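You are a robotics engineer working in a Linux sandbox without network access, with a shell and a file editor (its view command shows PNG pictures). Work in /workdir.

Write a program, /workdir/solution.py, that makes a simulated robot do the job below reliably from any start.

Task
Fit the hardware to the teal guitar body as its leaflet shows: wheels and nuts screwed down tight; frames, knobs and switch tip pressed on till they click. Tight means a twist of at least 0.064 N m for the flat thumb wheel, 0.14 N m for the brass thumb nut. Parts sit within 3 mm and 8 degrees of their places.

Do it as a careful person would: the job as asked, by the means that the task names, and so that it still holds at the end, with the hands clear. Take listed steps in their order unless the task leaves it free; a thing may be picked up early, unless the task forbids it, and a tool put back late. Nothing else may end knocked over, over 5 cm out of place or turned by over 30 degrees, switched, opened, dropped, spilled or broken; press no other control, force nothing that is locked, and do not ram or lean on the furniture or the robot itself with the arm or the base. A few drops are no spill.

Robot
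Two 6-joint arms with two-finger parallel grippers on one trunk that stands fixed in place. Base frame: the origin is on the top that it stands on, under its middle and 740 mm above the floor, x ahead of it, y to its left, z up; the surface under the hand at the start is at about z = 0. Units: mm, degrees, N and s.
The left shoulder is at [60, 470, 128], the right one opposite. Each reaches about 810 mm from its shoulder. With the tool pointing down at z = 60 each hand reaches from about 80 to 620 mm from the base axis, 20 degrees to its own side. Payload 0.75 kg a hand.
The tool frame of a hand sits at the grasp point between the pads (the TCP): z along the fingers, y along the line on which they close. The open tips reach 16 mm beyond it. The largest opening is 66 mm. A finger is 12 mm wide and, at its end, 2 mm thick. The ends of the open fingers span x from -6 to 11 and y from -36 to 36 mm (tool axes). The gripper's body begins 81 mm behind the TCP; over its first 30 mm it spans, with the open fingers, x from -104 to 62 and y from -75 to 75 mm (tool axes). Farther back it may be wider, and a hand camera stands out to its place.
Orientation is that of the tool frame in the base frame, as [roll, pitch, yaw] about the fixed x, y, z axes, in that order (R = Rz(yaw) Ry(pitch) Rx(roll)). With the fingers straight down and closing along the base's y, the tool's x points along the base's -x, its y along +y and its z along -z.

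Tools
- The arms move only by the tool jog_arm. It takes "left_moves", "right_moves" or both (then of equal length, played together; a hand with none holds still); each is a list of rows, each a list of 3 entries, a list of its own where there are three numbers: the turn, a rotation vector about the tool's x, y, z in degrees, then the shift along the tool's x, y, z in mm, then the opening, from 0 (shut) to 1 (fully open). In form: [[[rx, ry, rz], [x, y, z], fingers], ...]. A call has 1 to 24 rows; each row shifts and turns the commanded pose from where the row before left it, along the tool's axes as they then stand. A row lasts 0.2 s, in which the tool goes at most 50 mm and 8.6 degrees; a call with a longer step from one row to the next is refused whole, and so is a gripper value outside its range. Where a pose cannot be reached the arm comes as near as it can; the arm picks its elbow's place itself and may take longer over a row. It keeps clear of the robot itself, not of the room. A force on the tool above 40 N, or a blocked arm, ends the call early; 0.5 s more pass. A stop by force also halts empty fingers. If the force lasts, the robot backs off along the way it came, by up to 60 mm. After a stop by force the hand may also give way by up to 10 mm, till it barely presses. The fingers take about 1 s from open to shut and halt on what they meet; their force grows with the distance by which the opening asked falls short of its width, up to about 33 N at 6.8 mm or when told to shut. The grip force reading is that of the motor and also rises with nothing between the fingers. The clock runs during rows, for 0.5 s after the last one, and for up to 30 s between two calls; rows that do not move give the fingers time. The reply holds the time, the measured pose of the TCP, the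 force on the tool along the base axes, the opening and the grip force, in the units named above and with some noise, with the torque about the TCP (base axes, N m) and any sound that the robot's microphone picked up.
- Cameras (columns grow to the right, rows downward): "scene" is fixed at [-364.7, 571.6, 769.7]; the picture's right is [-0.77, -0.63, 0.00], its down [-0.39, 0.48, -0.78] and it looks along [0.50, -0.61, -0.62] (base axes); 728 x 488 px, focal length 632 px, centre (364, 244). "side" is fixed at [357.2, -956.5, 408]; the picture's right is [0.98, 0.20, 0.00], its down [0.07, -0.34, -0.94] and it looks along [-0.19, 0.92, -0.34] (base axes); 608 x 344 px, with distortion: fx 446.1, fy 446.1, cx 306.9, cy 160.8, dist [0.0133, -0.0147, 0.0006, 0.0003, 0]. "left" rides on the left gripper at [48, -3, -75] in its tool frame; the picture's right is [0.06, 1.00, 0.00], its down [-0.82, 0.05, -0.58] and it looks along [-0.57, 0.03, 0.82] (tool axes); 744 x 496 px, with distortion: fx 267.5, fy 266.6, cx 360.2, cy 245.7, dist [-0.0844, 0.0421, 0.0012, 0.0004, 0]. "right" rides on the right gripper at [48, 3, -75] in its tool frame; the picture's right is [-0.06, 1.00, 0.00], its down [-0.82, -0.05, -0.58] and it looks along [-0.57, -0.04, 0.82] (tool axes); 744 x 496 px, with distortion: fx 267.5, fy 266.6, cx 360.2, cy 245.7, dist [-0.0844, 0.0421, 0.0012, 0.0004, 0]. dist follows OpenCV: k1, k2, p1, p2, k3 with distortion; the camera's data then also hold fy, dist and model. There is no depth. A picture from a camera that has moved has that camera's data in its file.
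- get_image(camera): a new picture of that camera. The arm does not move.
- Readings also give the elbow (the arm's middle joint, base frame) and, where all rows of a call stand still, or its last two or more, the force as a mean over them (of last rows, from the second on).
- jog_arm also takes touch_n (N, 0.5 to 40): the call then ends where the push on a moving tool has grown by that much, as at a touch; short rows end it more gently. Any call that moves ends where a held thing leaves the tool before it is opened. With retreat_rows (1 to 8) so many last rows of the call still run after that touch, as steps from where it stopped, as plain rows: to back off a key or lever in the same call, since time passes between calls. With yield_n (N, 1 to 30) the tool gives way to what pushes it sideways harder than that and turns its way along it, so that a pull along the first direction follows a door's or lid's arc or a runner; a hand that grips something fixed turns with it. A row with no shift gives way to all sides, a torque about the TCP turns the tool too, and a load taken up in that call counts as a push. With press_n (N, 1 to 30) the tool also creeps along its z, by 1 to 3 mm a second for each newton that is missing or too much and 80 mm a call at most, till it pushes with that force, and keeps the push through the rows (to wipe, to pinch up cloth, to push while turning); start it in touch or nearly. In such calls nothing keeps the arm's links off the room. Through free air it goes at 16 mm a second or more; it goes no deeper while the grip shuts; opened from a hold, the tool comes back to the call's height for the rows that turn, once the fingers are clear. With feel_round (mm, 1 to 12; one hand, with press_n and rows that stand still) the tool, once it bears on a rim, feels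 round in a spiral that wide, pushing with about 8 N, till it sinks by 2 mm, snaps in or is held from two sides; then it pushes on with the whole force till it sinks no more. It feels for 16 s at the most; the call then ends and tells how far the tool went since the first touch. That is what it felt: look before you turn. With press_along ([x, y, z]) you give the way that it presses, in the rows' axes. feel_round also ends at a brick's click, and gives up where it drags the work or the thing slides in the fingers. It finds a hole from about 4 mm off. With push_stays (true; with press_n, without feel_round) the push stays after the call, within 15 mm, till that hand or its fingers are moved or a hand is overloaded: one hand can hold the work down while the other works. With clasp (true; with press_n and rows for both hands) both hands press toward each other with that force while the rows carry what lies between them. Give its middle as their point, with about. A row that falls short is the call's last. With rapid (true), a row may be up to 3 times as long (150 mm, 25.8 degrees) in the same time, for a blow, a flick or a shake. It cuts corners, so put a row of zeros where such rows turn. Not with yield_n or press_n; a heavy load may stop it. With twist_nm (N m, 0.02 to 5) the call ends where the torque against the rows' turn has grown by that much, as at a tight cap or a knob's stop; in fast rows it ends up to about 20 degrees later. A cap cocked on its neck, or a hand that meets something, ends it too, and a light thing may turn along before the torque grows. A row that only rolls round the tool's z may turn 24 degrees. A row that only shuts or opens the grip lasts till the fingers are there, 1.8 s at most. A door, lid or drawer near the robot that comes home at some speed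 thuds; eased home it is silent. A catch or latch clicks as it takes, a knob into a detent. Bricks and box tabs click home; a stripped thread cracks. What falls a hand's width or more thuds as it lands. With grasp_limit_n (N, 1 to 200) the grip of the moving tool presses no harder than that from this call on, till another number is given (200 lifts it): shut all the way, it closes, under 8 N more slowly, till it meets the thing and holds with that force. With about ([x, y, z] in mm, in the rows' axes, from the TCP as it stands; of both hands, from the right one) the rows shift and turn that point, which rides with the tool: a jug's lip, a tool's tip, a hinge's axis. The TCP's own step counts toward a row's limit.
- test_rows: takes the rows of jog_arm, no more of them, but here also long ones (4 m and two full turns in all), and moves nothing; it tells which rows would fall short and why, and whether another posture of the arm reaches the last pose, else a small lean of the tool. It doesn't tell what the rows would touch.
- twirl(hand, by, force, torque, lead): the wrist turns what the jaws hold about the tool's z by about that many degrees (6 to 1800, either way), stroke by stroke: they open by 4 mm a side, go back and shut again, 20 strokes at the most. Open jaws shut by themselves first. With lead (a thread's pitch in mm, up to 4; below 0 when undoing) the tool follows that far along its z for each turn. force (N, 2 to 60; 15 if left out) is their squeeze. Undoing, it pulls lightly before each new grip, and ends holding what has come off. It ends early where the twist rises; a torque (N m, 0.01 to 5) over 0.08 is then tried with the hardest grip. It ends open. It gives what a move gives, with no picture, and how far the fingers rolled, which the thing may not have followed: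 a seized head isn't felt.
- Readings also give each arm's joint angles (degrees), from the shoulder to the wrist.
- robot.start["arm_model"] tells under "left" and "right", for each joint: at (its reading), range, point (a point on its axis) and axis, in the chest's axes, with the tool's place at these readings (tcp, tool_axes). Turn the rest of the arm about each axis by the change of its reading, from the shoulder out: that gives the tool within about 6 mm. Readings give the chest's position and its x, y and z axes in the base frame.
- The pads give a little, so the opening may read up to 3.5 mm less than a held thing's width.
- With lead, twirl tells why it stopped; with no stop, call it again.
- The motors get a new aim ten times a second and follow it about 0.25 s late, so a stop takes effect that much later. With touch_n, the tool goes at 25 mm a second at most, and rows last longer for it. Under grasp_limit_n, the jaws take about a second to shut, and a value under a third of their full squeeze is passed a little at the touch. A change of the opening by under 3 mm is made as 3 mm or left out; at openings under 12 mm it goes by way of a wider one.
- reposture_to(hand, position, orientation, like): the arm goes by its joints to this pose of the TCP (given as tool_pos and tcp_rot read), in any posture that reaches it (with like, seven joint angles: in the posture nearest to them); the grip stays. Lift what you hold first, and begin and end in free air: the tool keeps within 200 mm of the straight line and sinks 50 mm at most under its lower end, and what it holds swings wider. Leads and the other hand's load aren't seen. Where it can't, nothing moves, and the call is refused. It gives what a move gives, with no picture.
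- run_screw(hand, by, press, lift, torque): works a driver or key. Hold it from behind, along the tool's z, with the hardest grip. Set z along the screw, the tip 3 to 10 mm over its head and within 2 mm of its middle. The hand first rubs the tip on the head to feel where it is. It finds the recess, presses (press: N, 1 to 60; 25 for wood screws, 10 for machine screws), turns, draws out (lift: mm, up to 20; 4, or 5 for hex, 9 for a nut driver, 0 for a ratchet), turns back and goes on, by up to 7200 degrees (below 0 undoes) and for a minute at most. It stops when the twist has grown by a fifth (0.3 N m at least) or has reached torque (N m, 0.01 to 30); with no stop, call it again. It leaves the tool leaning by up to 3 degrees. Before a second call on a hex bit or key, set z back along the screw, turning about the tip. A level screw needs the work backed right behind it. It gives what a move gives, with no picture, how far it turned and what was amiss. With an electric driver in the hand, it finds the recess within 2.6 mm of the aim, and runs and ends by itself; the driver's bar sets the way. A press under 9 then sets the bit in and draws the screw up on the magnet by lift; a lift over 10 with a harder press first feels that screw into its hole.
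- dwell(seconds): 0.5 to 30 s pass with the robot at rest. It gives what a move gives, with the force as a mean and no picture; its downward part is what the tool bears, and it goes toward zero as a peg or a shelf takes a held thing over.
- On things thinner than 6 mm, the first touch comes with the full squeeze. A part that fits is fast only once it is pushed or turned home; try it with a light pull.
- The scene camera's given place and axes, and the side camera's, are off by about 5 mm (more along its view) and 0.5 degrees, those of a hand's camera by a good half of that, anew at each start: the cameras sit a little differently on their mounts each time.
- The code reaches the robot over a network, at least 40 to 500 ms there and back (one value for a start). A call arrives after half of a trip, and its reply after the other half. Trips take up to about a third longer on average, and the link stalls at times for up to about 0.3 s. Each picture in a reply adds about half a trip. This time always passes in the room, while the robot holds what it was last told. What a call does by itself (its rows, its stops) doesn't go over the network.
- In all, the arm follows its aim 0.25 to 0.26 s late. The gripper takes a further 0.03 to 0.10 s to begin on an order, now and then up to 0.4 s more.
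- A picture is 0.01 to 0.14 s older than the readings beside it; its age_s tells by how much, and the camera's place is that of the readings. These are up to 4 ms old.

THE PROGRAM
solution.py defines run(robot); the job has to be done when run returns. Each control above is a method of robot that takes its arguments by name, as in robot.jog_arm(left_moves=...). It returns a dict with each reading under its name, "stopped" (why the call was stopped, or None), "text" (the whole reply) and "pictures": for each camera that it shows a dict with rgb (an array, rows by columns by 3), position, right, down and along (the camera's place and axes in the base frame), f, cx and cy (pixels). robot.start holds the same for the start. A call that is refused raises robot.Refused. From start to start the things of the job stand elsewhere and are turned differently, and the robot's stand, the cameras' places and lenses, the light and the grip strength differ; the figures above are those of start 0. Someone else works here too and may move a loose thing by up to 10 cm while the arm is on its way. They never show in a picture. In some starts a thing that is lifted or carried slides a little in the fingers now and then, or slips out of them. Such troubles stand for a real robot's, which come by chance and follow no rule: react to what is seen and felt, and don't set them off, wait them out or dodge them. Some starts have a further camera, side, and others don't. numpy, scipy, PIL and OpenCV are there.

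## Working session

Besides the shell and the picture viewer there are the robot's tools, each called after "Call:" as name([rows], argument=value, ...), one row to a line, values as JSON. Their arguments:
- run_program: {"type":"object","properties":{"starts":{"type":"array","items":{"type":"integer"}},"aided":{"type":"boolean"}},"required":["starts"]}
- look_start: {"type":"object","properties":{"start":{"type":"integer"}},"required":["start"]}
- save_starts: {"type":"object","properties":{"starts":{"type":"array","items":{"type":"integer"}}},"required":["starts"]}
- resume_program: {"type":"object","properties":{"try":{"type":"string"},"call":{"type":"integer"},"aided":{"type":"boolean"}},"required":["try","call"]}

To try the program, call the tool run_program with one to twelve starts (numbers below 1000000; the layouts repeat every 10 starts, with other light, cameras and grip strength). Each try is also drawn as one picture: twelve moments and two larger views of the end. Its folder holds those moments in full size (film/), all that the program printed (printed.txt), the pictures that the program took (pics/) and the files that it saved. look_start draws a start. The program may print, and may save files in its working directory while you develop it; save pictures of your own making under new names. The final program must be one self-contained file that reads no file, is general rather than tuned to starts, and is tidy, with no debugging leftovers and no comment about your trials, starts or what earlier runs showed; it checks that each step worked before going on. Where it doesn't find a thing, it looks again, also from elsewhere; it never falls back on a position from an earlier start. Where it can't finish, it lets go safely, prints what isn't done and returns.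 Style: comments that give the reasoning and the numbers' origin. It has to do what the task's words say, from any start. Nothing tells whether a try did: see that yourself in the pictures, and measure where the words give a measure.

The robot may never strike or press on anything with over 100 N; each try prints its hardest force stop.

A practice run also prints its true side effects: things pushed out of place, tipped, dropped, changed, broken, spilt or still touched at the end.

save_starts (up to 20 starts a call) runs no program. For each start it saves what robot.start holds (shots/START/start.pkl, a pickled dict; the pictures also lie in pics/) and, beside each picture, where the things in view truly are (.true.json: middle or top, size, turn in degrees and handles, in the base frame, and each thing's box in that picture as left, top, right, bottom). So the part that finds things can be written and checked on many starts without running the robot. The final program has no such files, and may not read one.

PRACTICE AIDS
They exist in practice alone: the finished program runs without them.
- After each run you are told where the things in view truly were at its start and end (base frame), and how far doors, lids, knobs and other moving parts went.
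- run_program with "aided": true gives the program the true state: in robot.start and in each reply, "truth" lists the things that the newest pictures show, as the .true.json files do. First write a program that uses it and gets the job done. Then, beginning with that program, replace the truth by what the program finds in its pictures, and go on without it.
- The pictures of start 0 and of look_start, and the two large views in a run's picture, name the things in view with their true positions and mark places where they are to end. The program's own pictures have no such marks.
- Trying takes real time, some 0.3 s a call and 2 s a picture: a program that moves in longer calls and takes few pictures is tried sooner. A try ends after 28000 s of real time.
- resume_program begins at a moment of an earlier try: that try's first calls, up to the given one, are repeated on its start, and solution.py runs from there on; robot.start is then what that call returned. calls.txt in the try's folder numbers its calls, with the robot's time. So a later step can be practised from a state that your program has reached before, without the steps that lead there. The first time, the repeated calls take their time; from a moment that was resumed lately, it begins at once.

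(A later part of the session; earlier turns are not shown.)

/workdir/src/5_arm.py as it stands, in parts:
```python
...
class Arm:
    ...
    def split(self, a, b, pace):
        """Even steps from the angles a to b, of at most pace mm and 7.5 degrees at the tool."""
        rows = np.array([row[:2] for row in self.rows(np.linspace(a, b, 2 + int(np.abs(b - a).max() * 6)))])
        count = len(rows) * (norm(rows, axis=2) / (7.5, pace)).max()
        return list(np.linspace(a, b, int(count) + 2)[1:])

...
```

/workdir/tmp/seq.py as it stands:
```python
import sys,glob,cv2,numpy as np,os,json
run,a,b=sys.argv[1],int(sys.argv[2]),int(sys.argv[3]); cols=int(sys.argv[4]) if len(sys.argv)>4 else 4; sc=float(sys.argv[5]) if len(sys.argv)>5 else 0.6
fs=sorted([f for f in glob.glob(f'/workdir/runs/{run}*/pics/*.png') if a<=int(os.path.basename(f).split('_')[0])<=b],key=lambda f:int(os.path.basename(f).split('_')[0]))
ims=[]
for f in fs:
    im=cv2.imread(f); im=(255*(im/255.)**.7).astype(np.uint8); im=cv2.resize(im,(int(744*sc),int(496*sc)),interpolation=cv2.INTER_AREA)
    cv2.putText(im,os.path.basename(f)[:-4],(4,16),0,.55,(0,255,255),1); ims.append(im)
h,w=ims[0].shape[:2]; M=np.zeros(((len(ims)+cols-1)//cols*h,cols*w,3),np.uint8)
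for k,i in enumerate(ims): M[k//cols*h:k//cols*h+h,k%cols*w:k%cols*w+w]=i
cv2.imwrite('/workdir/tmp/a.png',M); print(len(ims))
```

View /workdir/runs/037_start180/film.png

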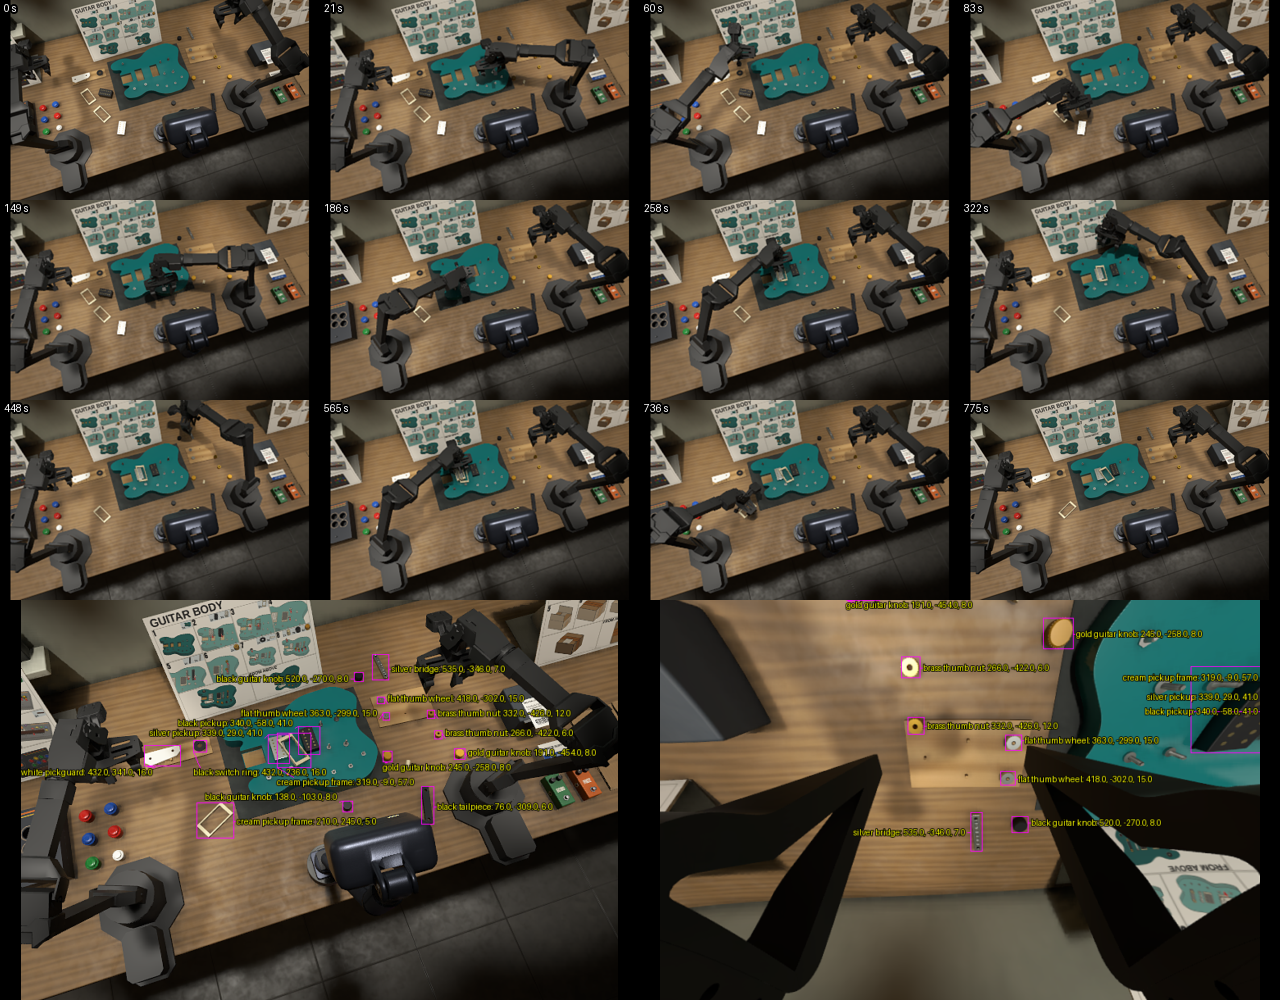

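```bash
cd /workdir; awk '$2>200 && $2<300' runs/037_start180/calls.txt | awk '{printf "%s:%s:%s ", $1,$2,substr($4,1,3)}'; echo; ls runs/037_start180/pics | grep png | tr '\n' ' '
```

```text
175:203.3:jog 176:203.4:get 177:204.8:jog 178:204.9:get 179:206.2:jog 180:206.3:get 181:207.7:jog 182:209.7:jog 183:211.7:jog 184:213.7:jog 185:214.7:jog 186:215.8:jog 187:216.8:jog 188:217.8:jog 189:218.8:jog 190:219.8:jog 191:220.8:jog 192:221.8:jog 193:223.7:jog 194:225.3:jog 195:226.3:jog 196:227.9:jog 197:229.5:jog 198:230.9:jog 199:232.6:jog 200:233.8:jog 201:235.6:jog 202:235.7:get 203:236.1:tes 204:236.2:tes 205:241.6:jog 206:243.8:jog 207:244.0:get 208:244.2:tes 209:245.5:jog 210:245.6:get 211:245.8:tes 212:246.8:jog 213:247.8:jog 214:248.8:jog 215:251.1:jog 216:252.7:jog 217:256.6:jog 218:257.6:jog 219:258.7:jog 220:261.1:jog 221:262.9:jog 222:263.0:get 223:263.5:tes 224:266.9:jog 225:267.1:get 226:267.5:tes 227:272.6:jog 228:272.7:get 229:273.2:tes 230:276.4:jog 231:276.5:get 232:277.1:tes 233:279.1:jog 234:279.2:get 235:279.4:tes 236:281.6:jog 237:281.7:get 238:281.9:tes 239:284.1:jog 240:284.2:get 241:284.4:tes 242:287.4:jog 243:287.5:get 244:287.7:tes 245:289.9:jog 246:290.0:get 247:294.5:tes 248:296.9:jog 249:297.0:get 250:297.1:tes 251:299.4:jog 252:299.5:get 253:299.7:tes 
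000_left.png 000_right.png 000_scene.png 000_side.png 002_right.png 004_left.png 005_right.png 007_right.png 008_left.png 011_left.png 012_scene.png 018_right.png 021_right.png 025_right.png 028_right.png 032_right.png 035_right.png 041_left.png 045_left.png 049_left.png 052_left.png 056_left.png 059_left.png 063_left.png 066_left.png 070_left.png 073_left.png 077_left.png 080_left.png 083_left.png 087_left.png 090_left.png 093_left.png 097_left.png 100_left.png 103_left.png 109_right.png 113_right.png 116_right.png 119_right.png 123_right.png 126_right.png 129_right.png 133_right.png 136_right.png 139_right.png 143_right.png 146_right.png 149_right.png 154_left.png 158_left.png 169_left.png 171_left.png 174_left.png 185_left.png 188_left.png 191_left.png 200_left.png 202_left.png 204_left.png 229_left.png 235_left.png 238_left.png 251_left.png 254_left.png 258_left.png 261_left.png 264_left.png 267_left.png 270_left.png 274_left.png 277_left.png 280_left.png 283_left.png 286_left.png 290_left.png 293_left.png 298_right.png 302_right.png 305_right.png 308_right.png 311_right.png 314_right.png 317_right.png 321_right.png 324_right.png 327_right.png 330_right.png 333_right.png 336_right.png 339_right.png 342_right.png 345_right.png 349_right.png 352_right.png 357_left.png 360_left.png 363_left.png 366_left.png 369_left.png 373_left.png 376_left.png 379_left.png 382_left.png 385_left.png 388_left.png 391_left.png 394_left.png 398_left.png 401_left.png 404_left.png 407_left.png 410_left.png 413_left.png 416_left.png 419_left.png 423_left.png 426_left.png 429_left.png 432_left.png 435_left.png 440_right.png 443_right.png 447_right.png 450_right.png 453_right.png 456_right.png 459_right.png 462_right.png 465_right.png 468_right.png 471_right.png 474_right.png 477_right.png 482_left.png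 485_left.png 493_left.png 495_left.png 497_left.png 503_left.png 505_left.png 507_left.png 512_left.png 514_left.png 516_left.png 521_left.png 523_left.png 540_left.png 543_left.png 551_left.png 553_left.png 556_left.png 561_left.png 563_left.png 565_left.png 570_left.png 572_left.png 574_left.png 578_left.png 580_left.png 596_left.png 599_left.png 607_left.png 609_left.png 611_left.png 618_left.png 620_left.png 622_left.png 627_left.png 629_left.png 631_left.png 636_left.png 638_left.png 655_left.png 658_left.png 666_left.png 668_left.png 670_left.png 676_left.png 678_left.png 680_left.png 687_left.png 689_left.png 691_left.png 696_left.png 698_left.png 713_left.png 716_left.png 726_left.png 728_left.png 730_left.png 735_left.png 737_left.png 
```

```bash
cd /workdir; python3 tmp/seq.py 037_start180 225 270 4 0.5; sed -n 160,230p runs/037_start180/calls.txt | awk '{printf "%s:%s:%s ", $1,$2,substr($4,1,3)}'; cat runs/037_start180/pics/235_left.json
```

```text
10
160:185.9:jog 161:187.7:jog 162:187.8:get 163:188.2:tes 164:191.2:jog 165:191.4:get 166:191.7:tes 167:192.9:jog 168:193.0:get 169:193.2:tes 170:194.2:jog 171:195.3:jog 172:196.3:jog 173:198.3:jog 174:199.9:jog 175:203.3:jog 176:203.4:get 177:204.8:jog 178:204.9:get 179:206.2:jog 180:206.3:get 181:207.7:jog 182:209.7:jog 183:211.7:jog 184:213.7:jog 185:214.7:jog 186:215.8:jog 187:216.8:jog 188:217.8:jog 189:218.8:jog 190:219.8:jog 191:220.8:jog 192:221.8:jog 193:223.7:jog 194:225.3:jog 195:226.3:jog 196:227.9:jog 197:229.5:jog 198:230.9:jog 199:232.6:jog 200:233.8:jog 201:235.6:jog 202:235.7:get 203:236.1:tes 204:236.2:tes 205:241.6:jog 206:243.8:jog 207:244.0:get 208:244.2:tes 209:245.5:jog 210:245.6:get 211:245.8:tes 212:246.8:jog 213:247.8:jog 214:248.8:jog 215:251.1:jog 216:252.7:jog 217:256.6:jog 218:257.6:jog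 219:258.7:jog 220:261.1:jog 221:262.9:jog 222:263.0:get 223:263.5:tes 224:266.9:jog 225:267.1:get 226:267.5:tes 227:272.6:jog 228:272.7:get 229:273.2:tes 230:276.4:jog {"position": [271.7, 306.7, 136.7], "right": [-0.4294, 0.9028, -0.0233], "down": [0.7273, 0.3609, 0.5837], "along": [0.5354, 0.2337, -0.8117], "f": 267.5, "cx": 360.2, "cy": 245.7, "fy": 266.6, "dist": [-0.0844, 0.0421, 0.0012, 0.0004, 0], "model": "radial", "age_s": 0.017}
```

View /workdir/tmp/a.png

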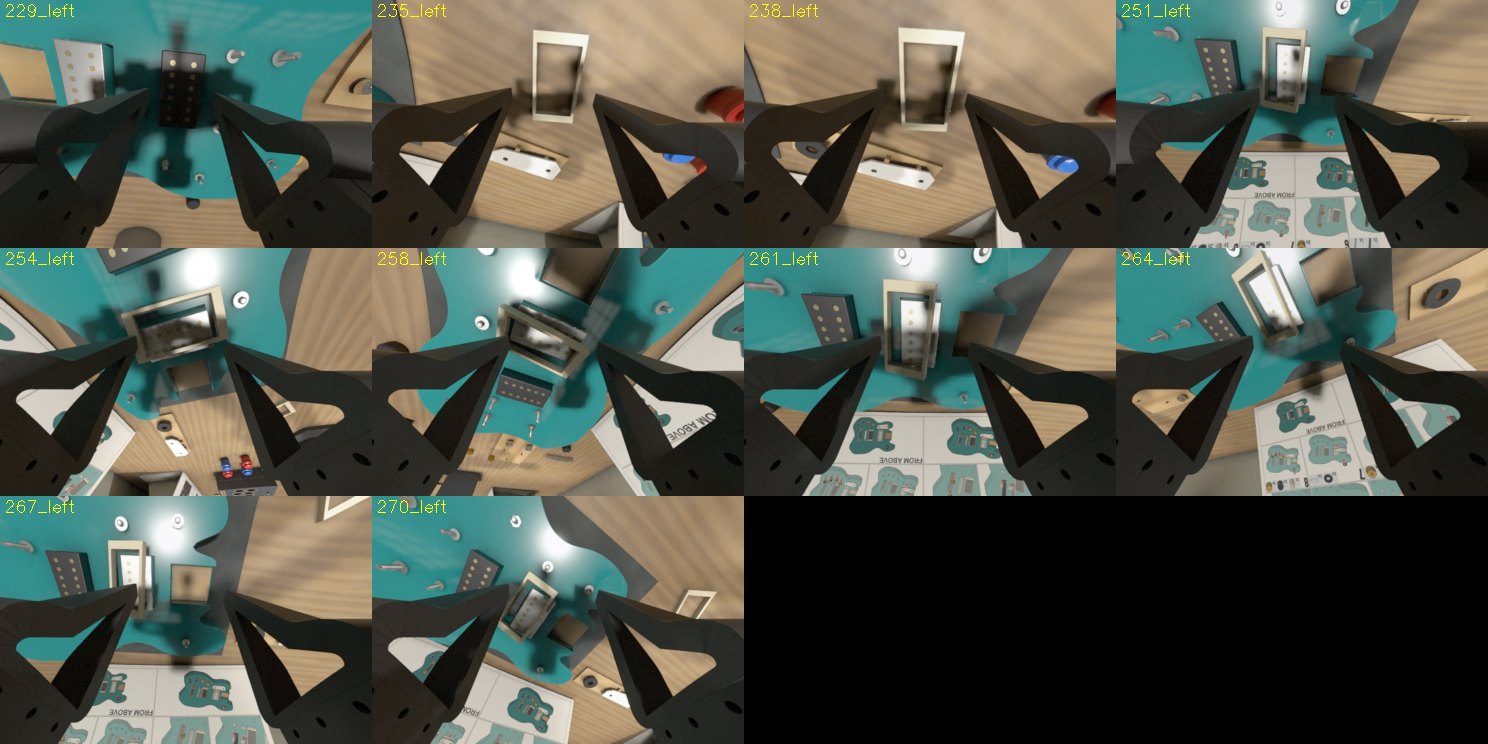

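```bash
cd /workdir; ls runs/037_start185/pics | grep png | sed 's/.png//; s/_left/l/; s/_right/r/' | sort -n | awk '$1+0>850' | tr '\n' ' ' | cut -c1-3500; echo; for d in runs/02[3-9]* runs/032*; do [ -f $d/notes.txt ] && awk -v d=$(basename $d) '/=====/{s=$3" "$4" "$5} /TROUBLE/ && /left|between|slipp/{print d, s, substr($0,1,110)}' $d/notes.txt; done
```

```text
858r 861r 869r 871r 873r 884r 896r 906r 912r 924r 930r 941r 980l 983l 991l 993l 995l 1007l 1010l 1013l 1023l 1025l 1027l 1040l 1044r 1047r 1054r 1056r 1071l 1074l 1081l 1083l 1097l 1100l 1109l 1111l 1125l 1128l 1137l 1139l 1141l 1155l 1157l 1159l 1181l 1193l 1196l 1199l 1202l 1205l 1208l 1211l 1214l 1217l 1220l 1223l 1230l 1232l 1247l 1250l 1253l 1256l 1259l 1262l 1265l 1268l 1271l 1274l 1277l 1280l 1285r 1288r 1291r 1294r 1297r 1300r 1303r 1306r 1310r 1313r 1316r 1319r 1322r 1325r 1328r 1331r 1334r 1337r 1342l 1345l 1348l 1351l 1354l 1357l 1360l 1363l 1366l 1369l 1372l 1375l 1378l 1381l 1384l 1387l 1390l 1393l 1396l 1399l 1403l 1406l 1409l 1412l 1415l 1418l 1423r 1426r 1429r 1432r 1435r 1438r 1441r 1444r 1447r 1450r 1453r 1456r 1459r 1464r 1467r 1470r 1473r 1476r 1479r 1482r 1485r 1488r 1491r 1495r 1498r 1501r 1504r 1507r 1510r 1513r 1516r 1521l 1524l 1527l 1530l 1533l 1536l 1539l 1542l 1545l 1548l 1551l 1554l 1557l 1560l 1563l 1566l 1569l 1572l 1575l 1578l 1581l 1584l 1587l 1590l 1593l 1596l 1602r 1605r 1608r 1611r 1614r 1617r 1620r 1623r 1626r 1629r 1632r 1635r 1638r 1643r 1646r 1649r 1652r 1655r 1658r 1661r 1664r 1667r 1670r 1673r 1676r 1679r 1682r 1685r 1688r 1691r 1694r 1699l 1703l 1706l 1709l 1712l 1715l 1718l 1721l 1724l 1727l 1730l 1733l 1736l 1739l 1742l 1745l 1748l 1751l 1754l 1757l 1760l 1763l 1766l 1769l 1772l 1775l 1780r 1783r 1786r 1789r 1792r 1795r 1798r 1801r 1804r 1807r 1810r 1813r 1816r 1821l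 1824l 1828l 1832l 1836l 1840l 1844l 1847l 1850l 1853l 1856l 1859l 1862l 1865l 1868l 1871l 1876r 1879r 1883r 1886r 1889r 1892r 1895r 1898r 1901r 1904r 1907r 1910r 1913r 1916r 1919r 1922r 1925r 1928r 1933l 1936l 1939l 1942l 1945l 1948l 1951l 1954l 1957l 1960l 1963l 1966l 1969l 1972l 1975l 1978l 1981l 1984l 1987l 1990l 1993l 1996l 1999l 2002l 2005l 2008l 2014r 2017r 2020r 2023r 2026r 2029r 2032r 2035r 2038r 2041r 2044r 2047r 2050r 2054l 2057l 2060l 2063l 2066l 2069l 2072l 2075l 2078l 2081l 2084l 2087l 2092r 2095r 2098r 2101r 2104r 2107r 2110r 2113r 2116r 2120r 2123r 2126r 2129r 2132r 2135r 2138r 2141r 2144r 2149l 2152l 2155l 2158l 2161l 2164l 2167l 2170l 2173l 2176l 2179l 2182l 2185l 2188l 2191l 2194l 2197l 2200l 2203l 2206l 2209l 2212l 2215l 2218l 2221l 2224l 2229r 2232r 2235r 2238r 2241r 2244r 2247r 2250r 2253r 2256r 2259r 2262r 2265r 2271r 2274r 2277r 2280r 2283r 2286r 2289r 2292r 2295r 2298r 2301r 2304r 2307r 2310r 2313r 2316r 2319r 2322r 2327l 2330l 2333l 2336l 2339l 2342l 2345l 2348l 2351l 2354l 2357l 2360l 2363l 2366l 2369l 2372l 2375l 2378l 2381l 2384l 2387l 2390l 2393l 2396l 2399l 2402l 2407r 2410r 2413r 2417r 2420r 2423r 2426r 2429r 2432r 2435r 2438r 2441r 2444r 

023_start30 1 black pickup [179] TROUBLE stopped in row 4 (left hand): the held thing left the tool
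023_start37 12 switch tip [884] TROUBLE stopped in row 5 (right hand): the held thing left the tool
023_start41 9 thumb nut [737] TROUBLE it is not between the fingers
023_start41 9 thumb nut [748] TROUBLE it is not between the fingers
023_start41 9 thumb nut [759] TROUBLE it is not between the fingers
023_start41 9 thumb nut [771] TROUBLE it is not between the fingers
023_start41 9 thumb nut [782] TROUBLE it is not between the fingers
023_start41 9 thumb nut [793] TROUBLE it is not between the fingers
023_start41 9 thumb nut [795] TROUBLE stopped in row 2 (right hand): the held thing left the tool
023_start41 9 thumb nut [806] TROUBLE it is not between the fingers
023_start41 9 thumb nut [817] TROUBLE it is not between the fingers
023_start41 9 thumb nut [828] TROUBLE it is not between the fingers
023_start41 9 thumb nut [839] TROUBLE it is not between the fingers
023_start41 9 thumb nut [850] TROUBLE it is not between the fingers
023_start41 9 thumb nut [861] TROUBLE it is not between the fingers
023_start41 9 thumb nut [872] TROUBLE it is not between the fingers
024_start32 8 thumb nut [628] TROUBLE stopped in row 2 (right hand): the held thing left the tool
024_start32 12 switch tip [889] TROUBLE stopped in row 5 (right hand): the held thing left the tool
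024_start55 8 thumb nut [565] TROUBLE stopped in row 5 (right hand): the held thing left the tool
024_start58 12 switch tip [896] TROUBLE stopped in row 4 (right hand): the held thing left the tool
024_start59 8 thumb nut [517] TROUBLE stopped in row 5 (right hand): the held thing left the tool
024_start59 12 switch tip [865] TROUBLE stopped in row 6 (right hand): the held thing left the tool
024_start60 12 switch tip [860] TROUBLE stopped in row 6 (right hand): the held thing left the tool
025_start73 9 thumb nut [604] TROUBLE stopped in row 5 (right hand): the held thing left the tool
026_start75 12 switch tip [1281] TROUBLE it is not between the fingers
026_start75 12 switch tip [1463] TROUBLE it is not between the fingers
026_start75 12 switch tip [1494] TROUBLE it is not between the fingers
026_start75 12 switch tip [1524] TROUBLE it is not between the fingers
026_start80 12 switch tip [1043] TROUBLE it is not between the fingers
026_start82 12 switch tip [898] TROUBLE it is not between the fingers
026_start82 12 switch tip [927] TROUBLE it is not between the fingers
026_start82 12 switch tip [1023] TROUBLE it is not between the fingers
026_start82 12 switch tip [1052] TROUBLE it is not between the fingers
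026_start89 0 silver pickup [172] TROUBLE stopped in row 6 (left hand): the held thing left the tool
027_start89 7 bridge  [506] TROUBLE stopped in row 5 (right hand): the held thing left the tool
028_start100 0 silver pickup [144] TROUBLE stopped in row 5 (left hand): the held thing left the tool
028_start101 7 bridge  [509] TROUBLE stopped in row 4 (right hand): the held thing left the tool
028_start103 12 switch tip [845] TROUBLE it is not between the fingers
029_start112 1 black pickup [180] TROUBLE stopped in row 5 (left hand): the held thing left the tool
032_start140 9 thumb nut [716] TROUBLE stopped in row 4 (right hand): the held thing left the tool
032_start142 1 black pickup [179] TROUBLE stopped in row 5 (left hand): the held thing left the tool
032_start142 1 black pickup [211] TROUBLE stopped in row 9 (left hand): the held thing left the tool
```

View /workdir/runs/037_start185/film.png

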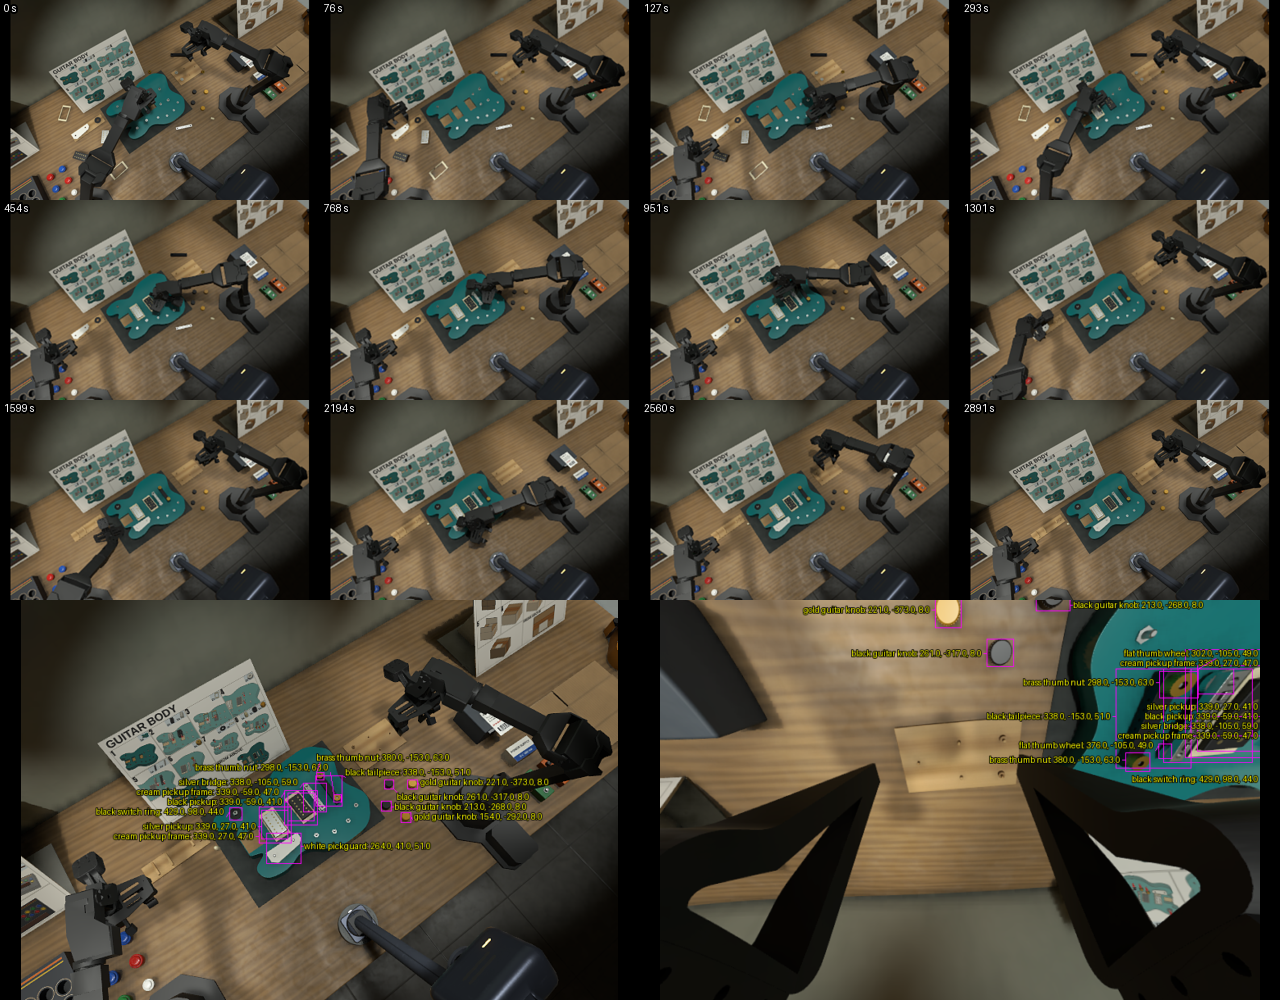

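```bash
cd /workdir; python3 tmp/seq.py 037_start185 1040 1232 5 0.5
```

```text
35
```

View /workdir/tmp/a.png

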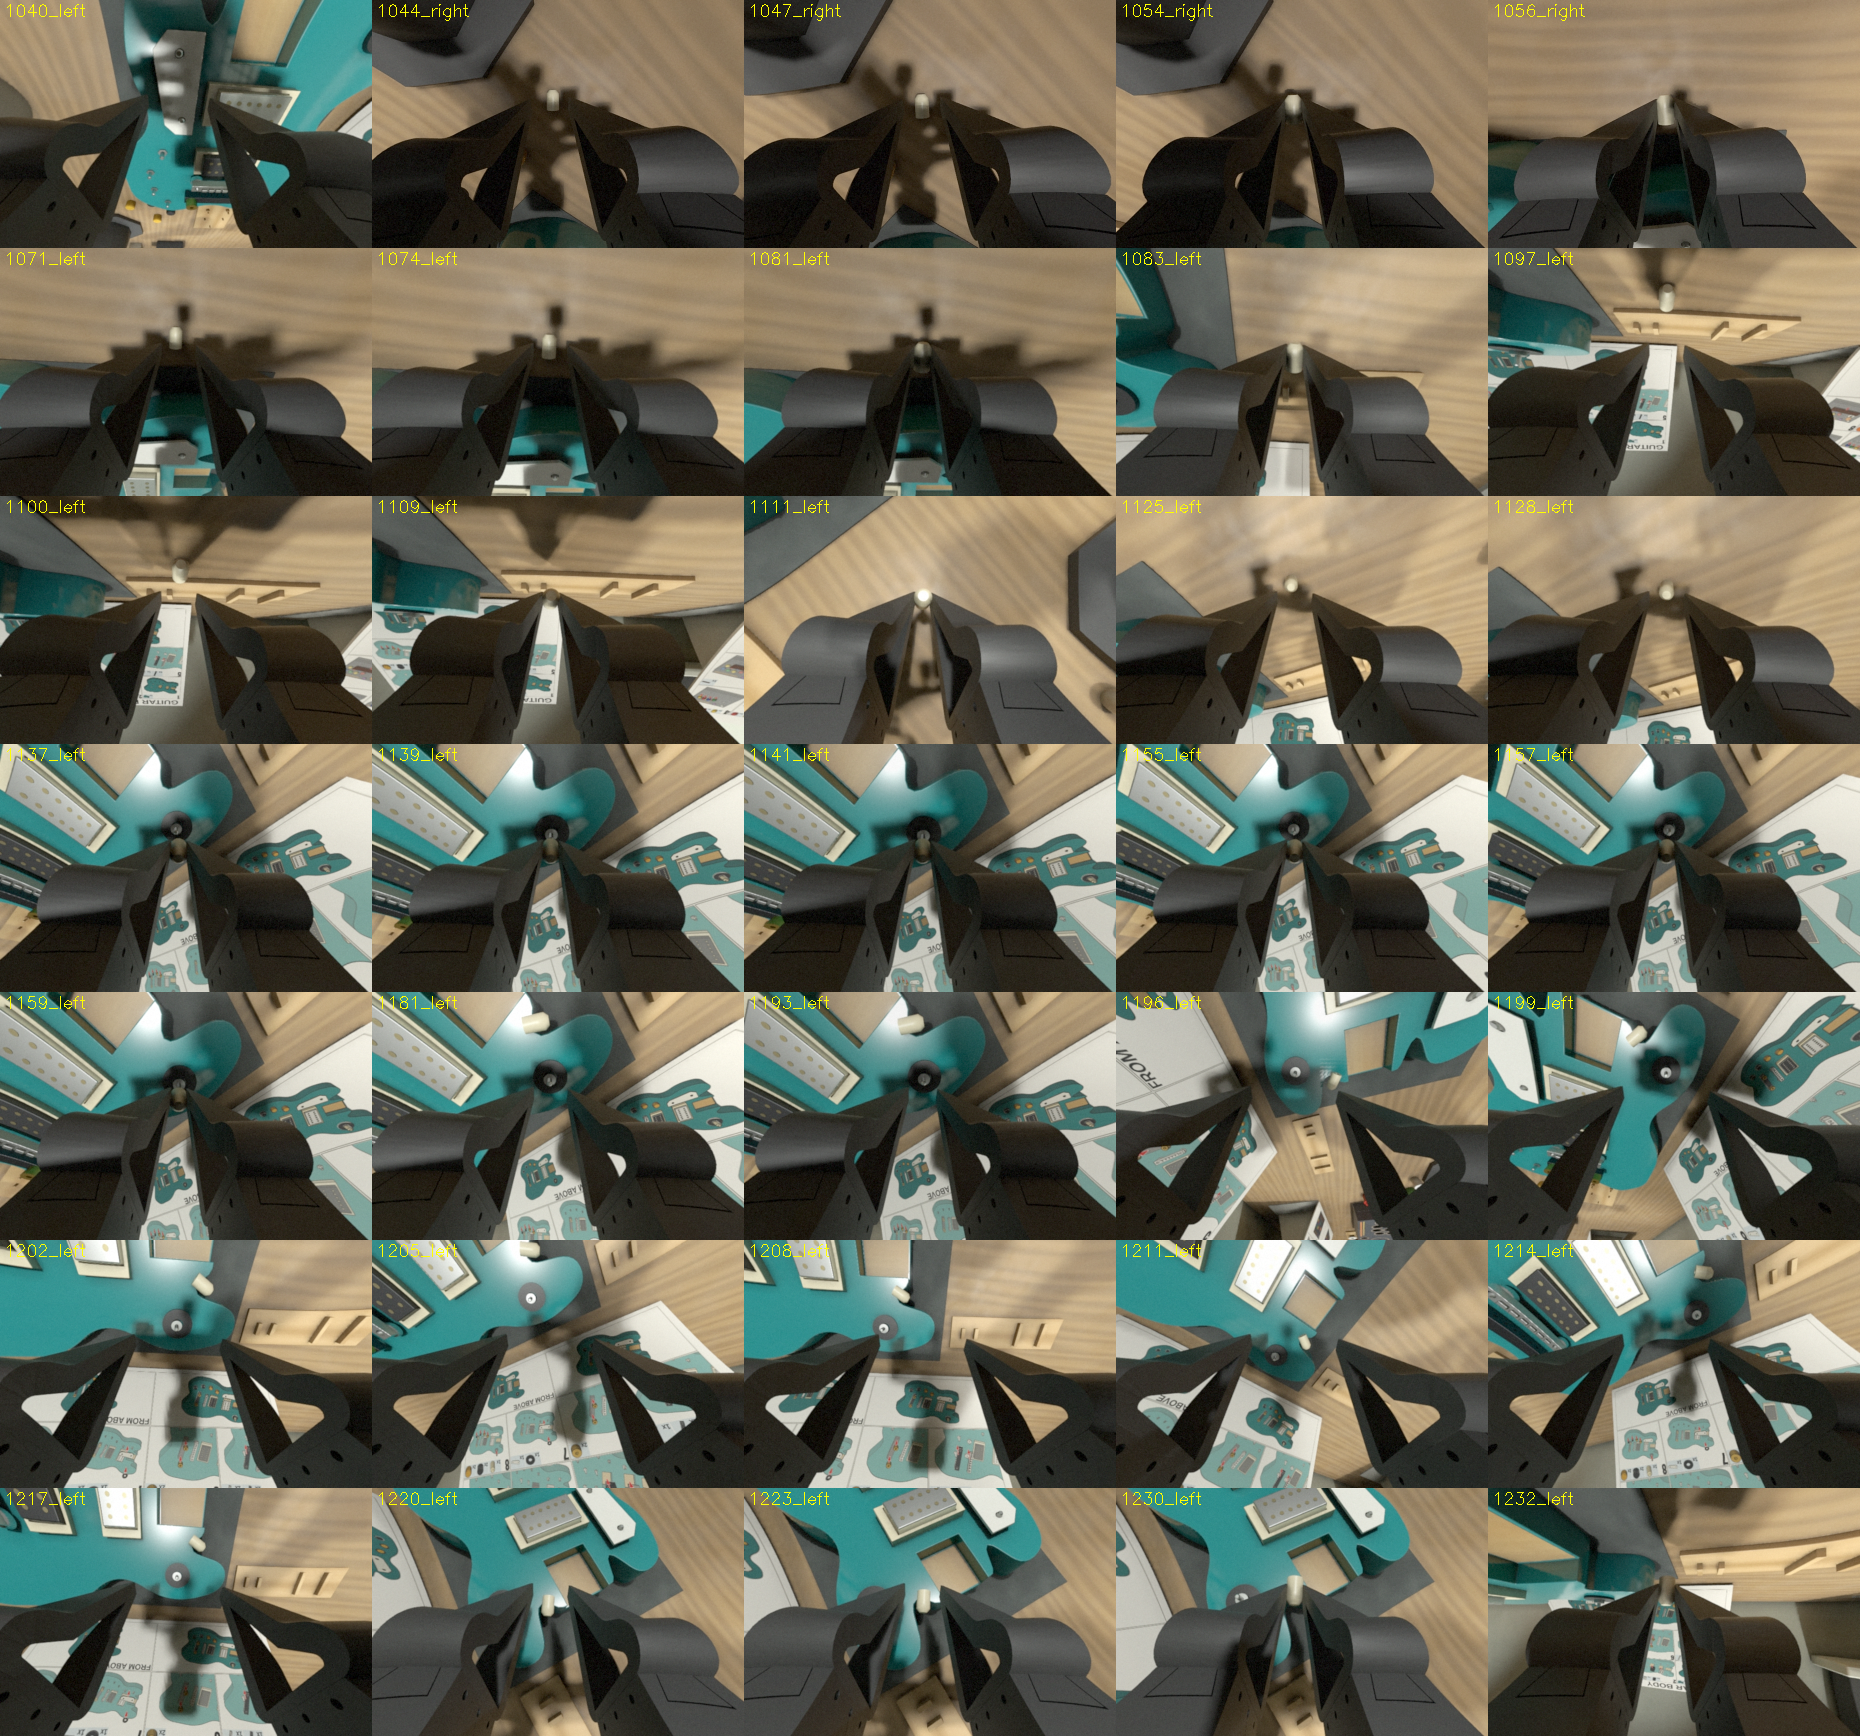

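```bash
cd /workdir; cat > tmp/zoom.py <<'E'
import sys,glob,cv2,numpy as np,os
run=sys.argv[1]; ns=sys.argv[2].split(','); cx,cy,r=map(int,sys.argv[3].split(',')); cols=int(sys.argv[4]) if len(sys.argv)>4 else 5
ims=[]
for n in ns:
    f=[f for f in glob.glob(f'/workdir/runs/{run}*/pics/*.png') if int(os.path.basename(f).split('_')[0])==int(n)][0]
    im=cv2.imread(f)[max(cy-r,0):cy+r,max(cx-r,0):cx+r]; im=(255*(im/255.)**.6).astype(np.uint8); im=cv2.resize(im,(300,300),interpolation=cv2.INTER_CUBIC)
    cv2.putText(im,n,(4,16),0,.55,(0,255,255),1); ims.append(im)
h,w=ims[0].shape[:2]; M=np.zeros(((len(ims)+cols-1)//cols*h,cols*w,3),np.uint8)
for k,i in enumerate(ims): M[k//cols*h:k//cols*h+h,k%cols*w:k%cols*w+w]=i
cv2.imwrite('/workdir/tmp/z.png',M)
E
python3 tmp/zoom.py 037_start185 1044,1047,1054,1071,1074,1081,1083,1100,1109,1111,1125,1128,1137,1141,1155,1159,1220,1223,1230,1232 358,195,55; python3 tmp/seq.py 037_start185 1232 1280 5 0.45; grep -n "SWITCH_TIP" src/*.py
```

```text
13
src/3_models.py:121:SWITCH_TIP = Kind("switch tip", TIP, 12.6, 21, 11, ROUND, (0.4, 0.25), 0.82, 0)
src/3_models.py:124:         SWITCH_RING, BLACK_KNOB, GOLD_KNOB, THUMB_WHEEL, THUMB_NUT, SWITCH_TIP]
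src/3_models.py:154:    Step(SWITCH_TIP, SWITCH, 0, SWITCH_LEVER.top, 8.3, 7.5, "press"),
src/7_find.py:165:    if kind is SWITCH_TIP:
src/7_find.py:188:    if kind is SWITCH_TIP:
src/7_find.py:200:        others = [(np.eye(4), 0) if kind is SWITCH_TIP else (lying(kind), 2 * np.pi)]
src/7_find.py:202:                 for angle in ((-20, 20) if kind is SWITCH_TIP else (18, 32))]
src/7_find.py:445:            count = 14 if kind is SWITCH_TIP and not odd else 6   # the tip has few edges to stand out by
src/7_find.py:449:            elif kind is not SWITCH_TIP and lean(rest) > 45 * DEG:
```

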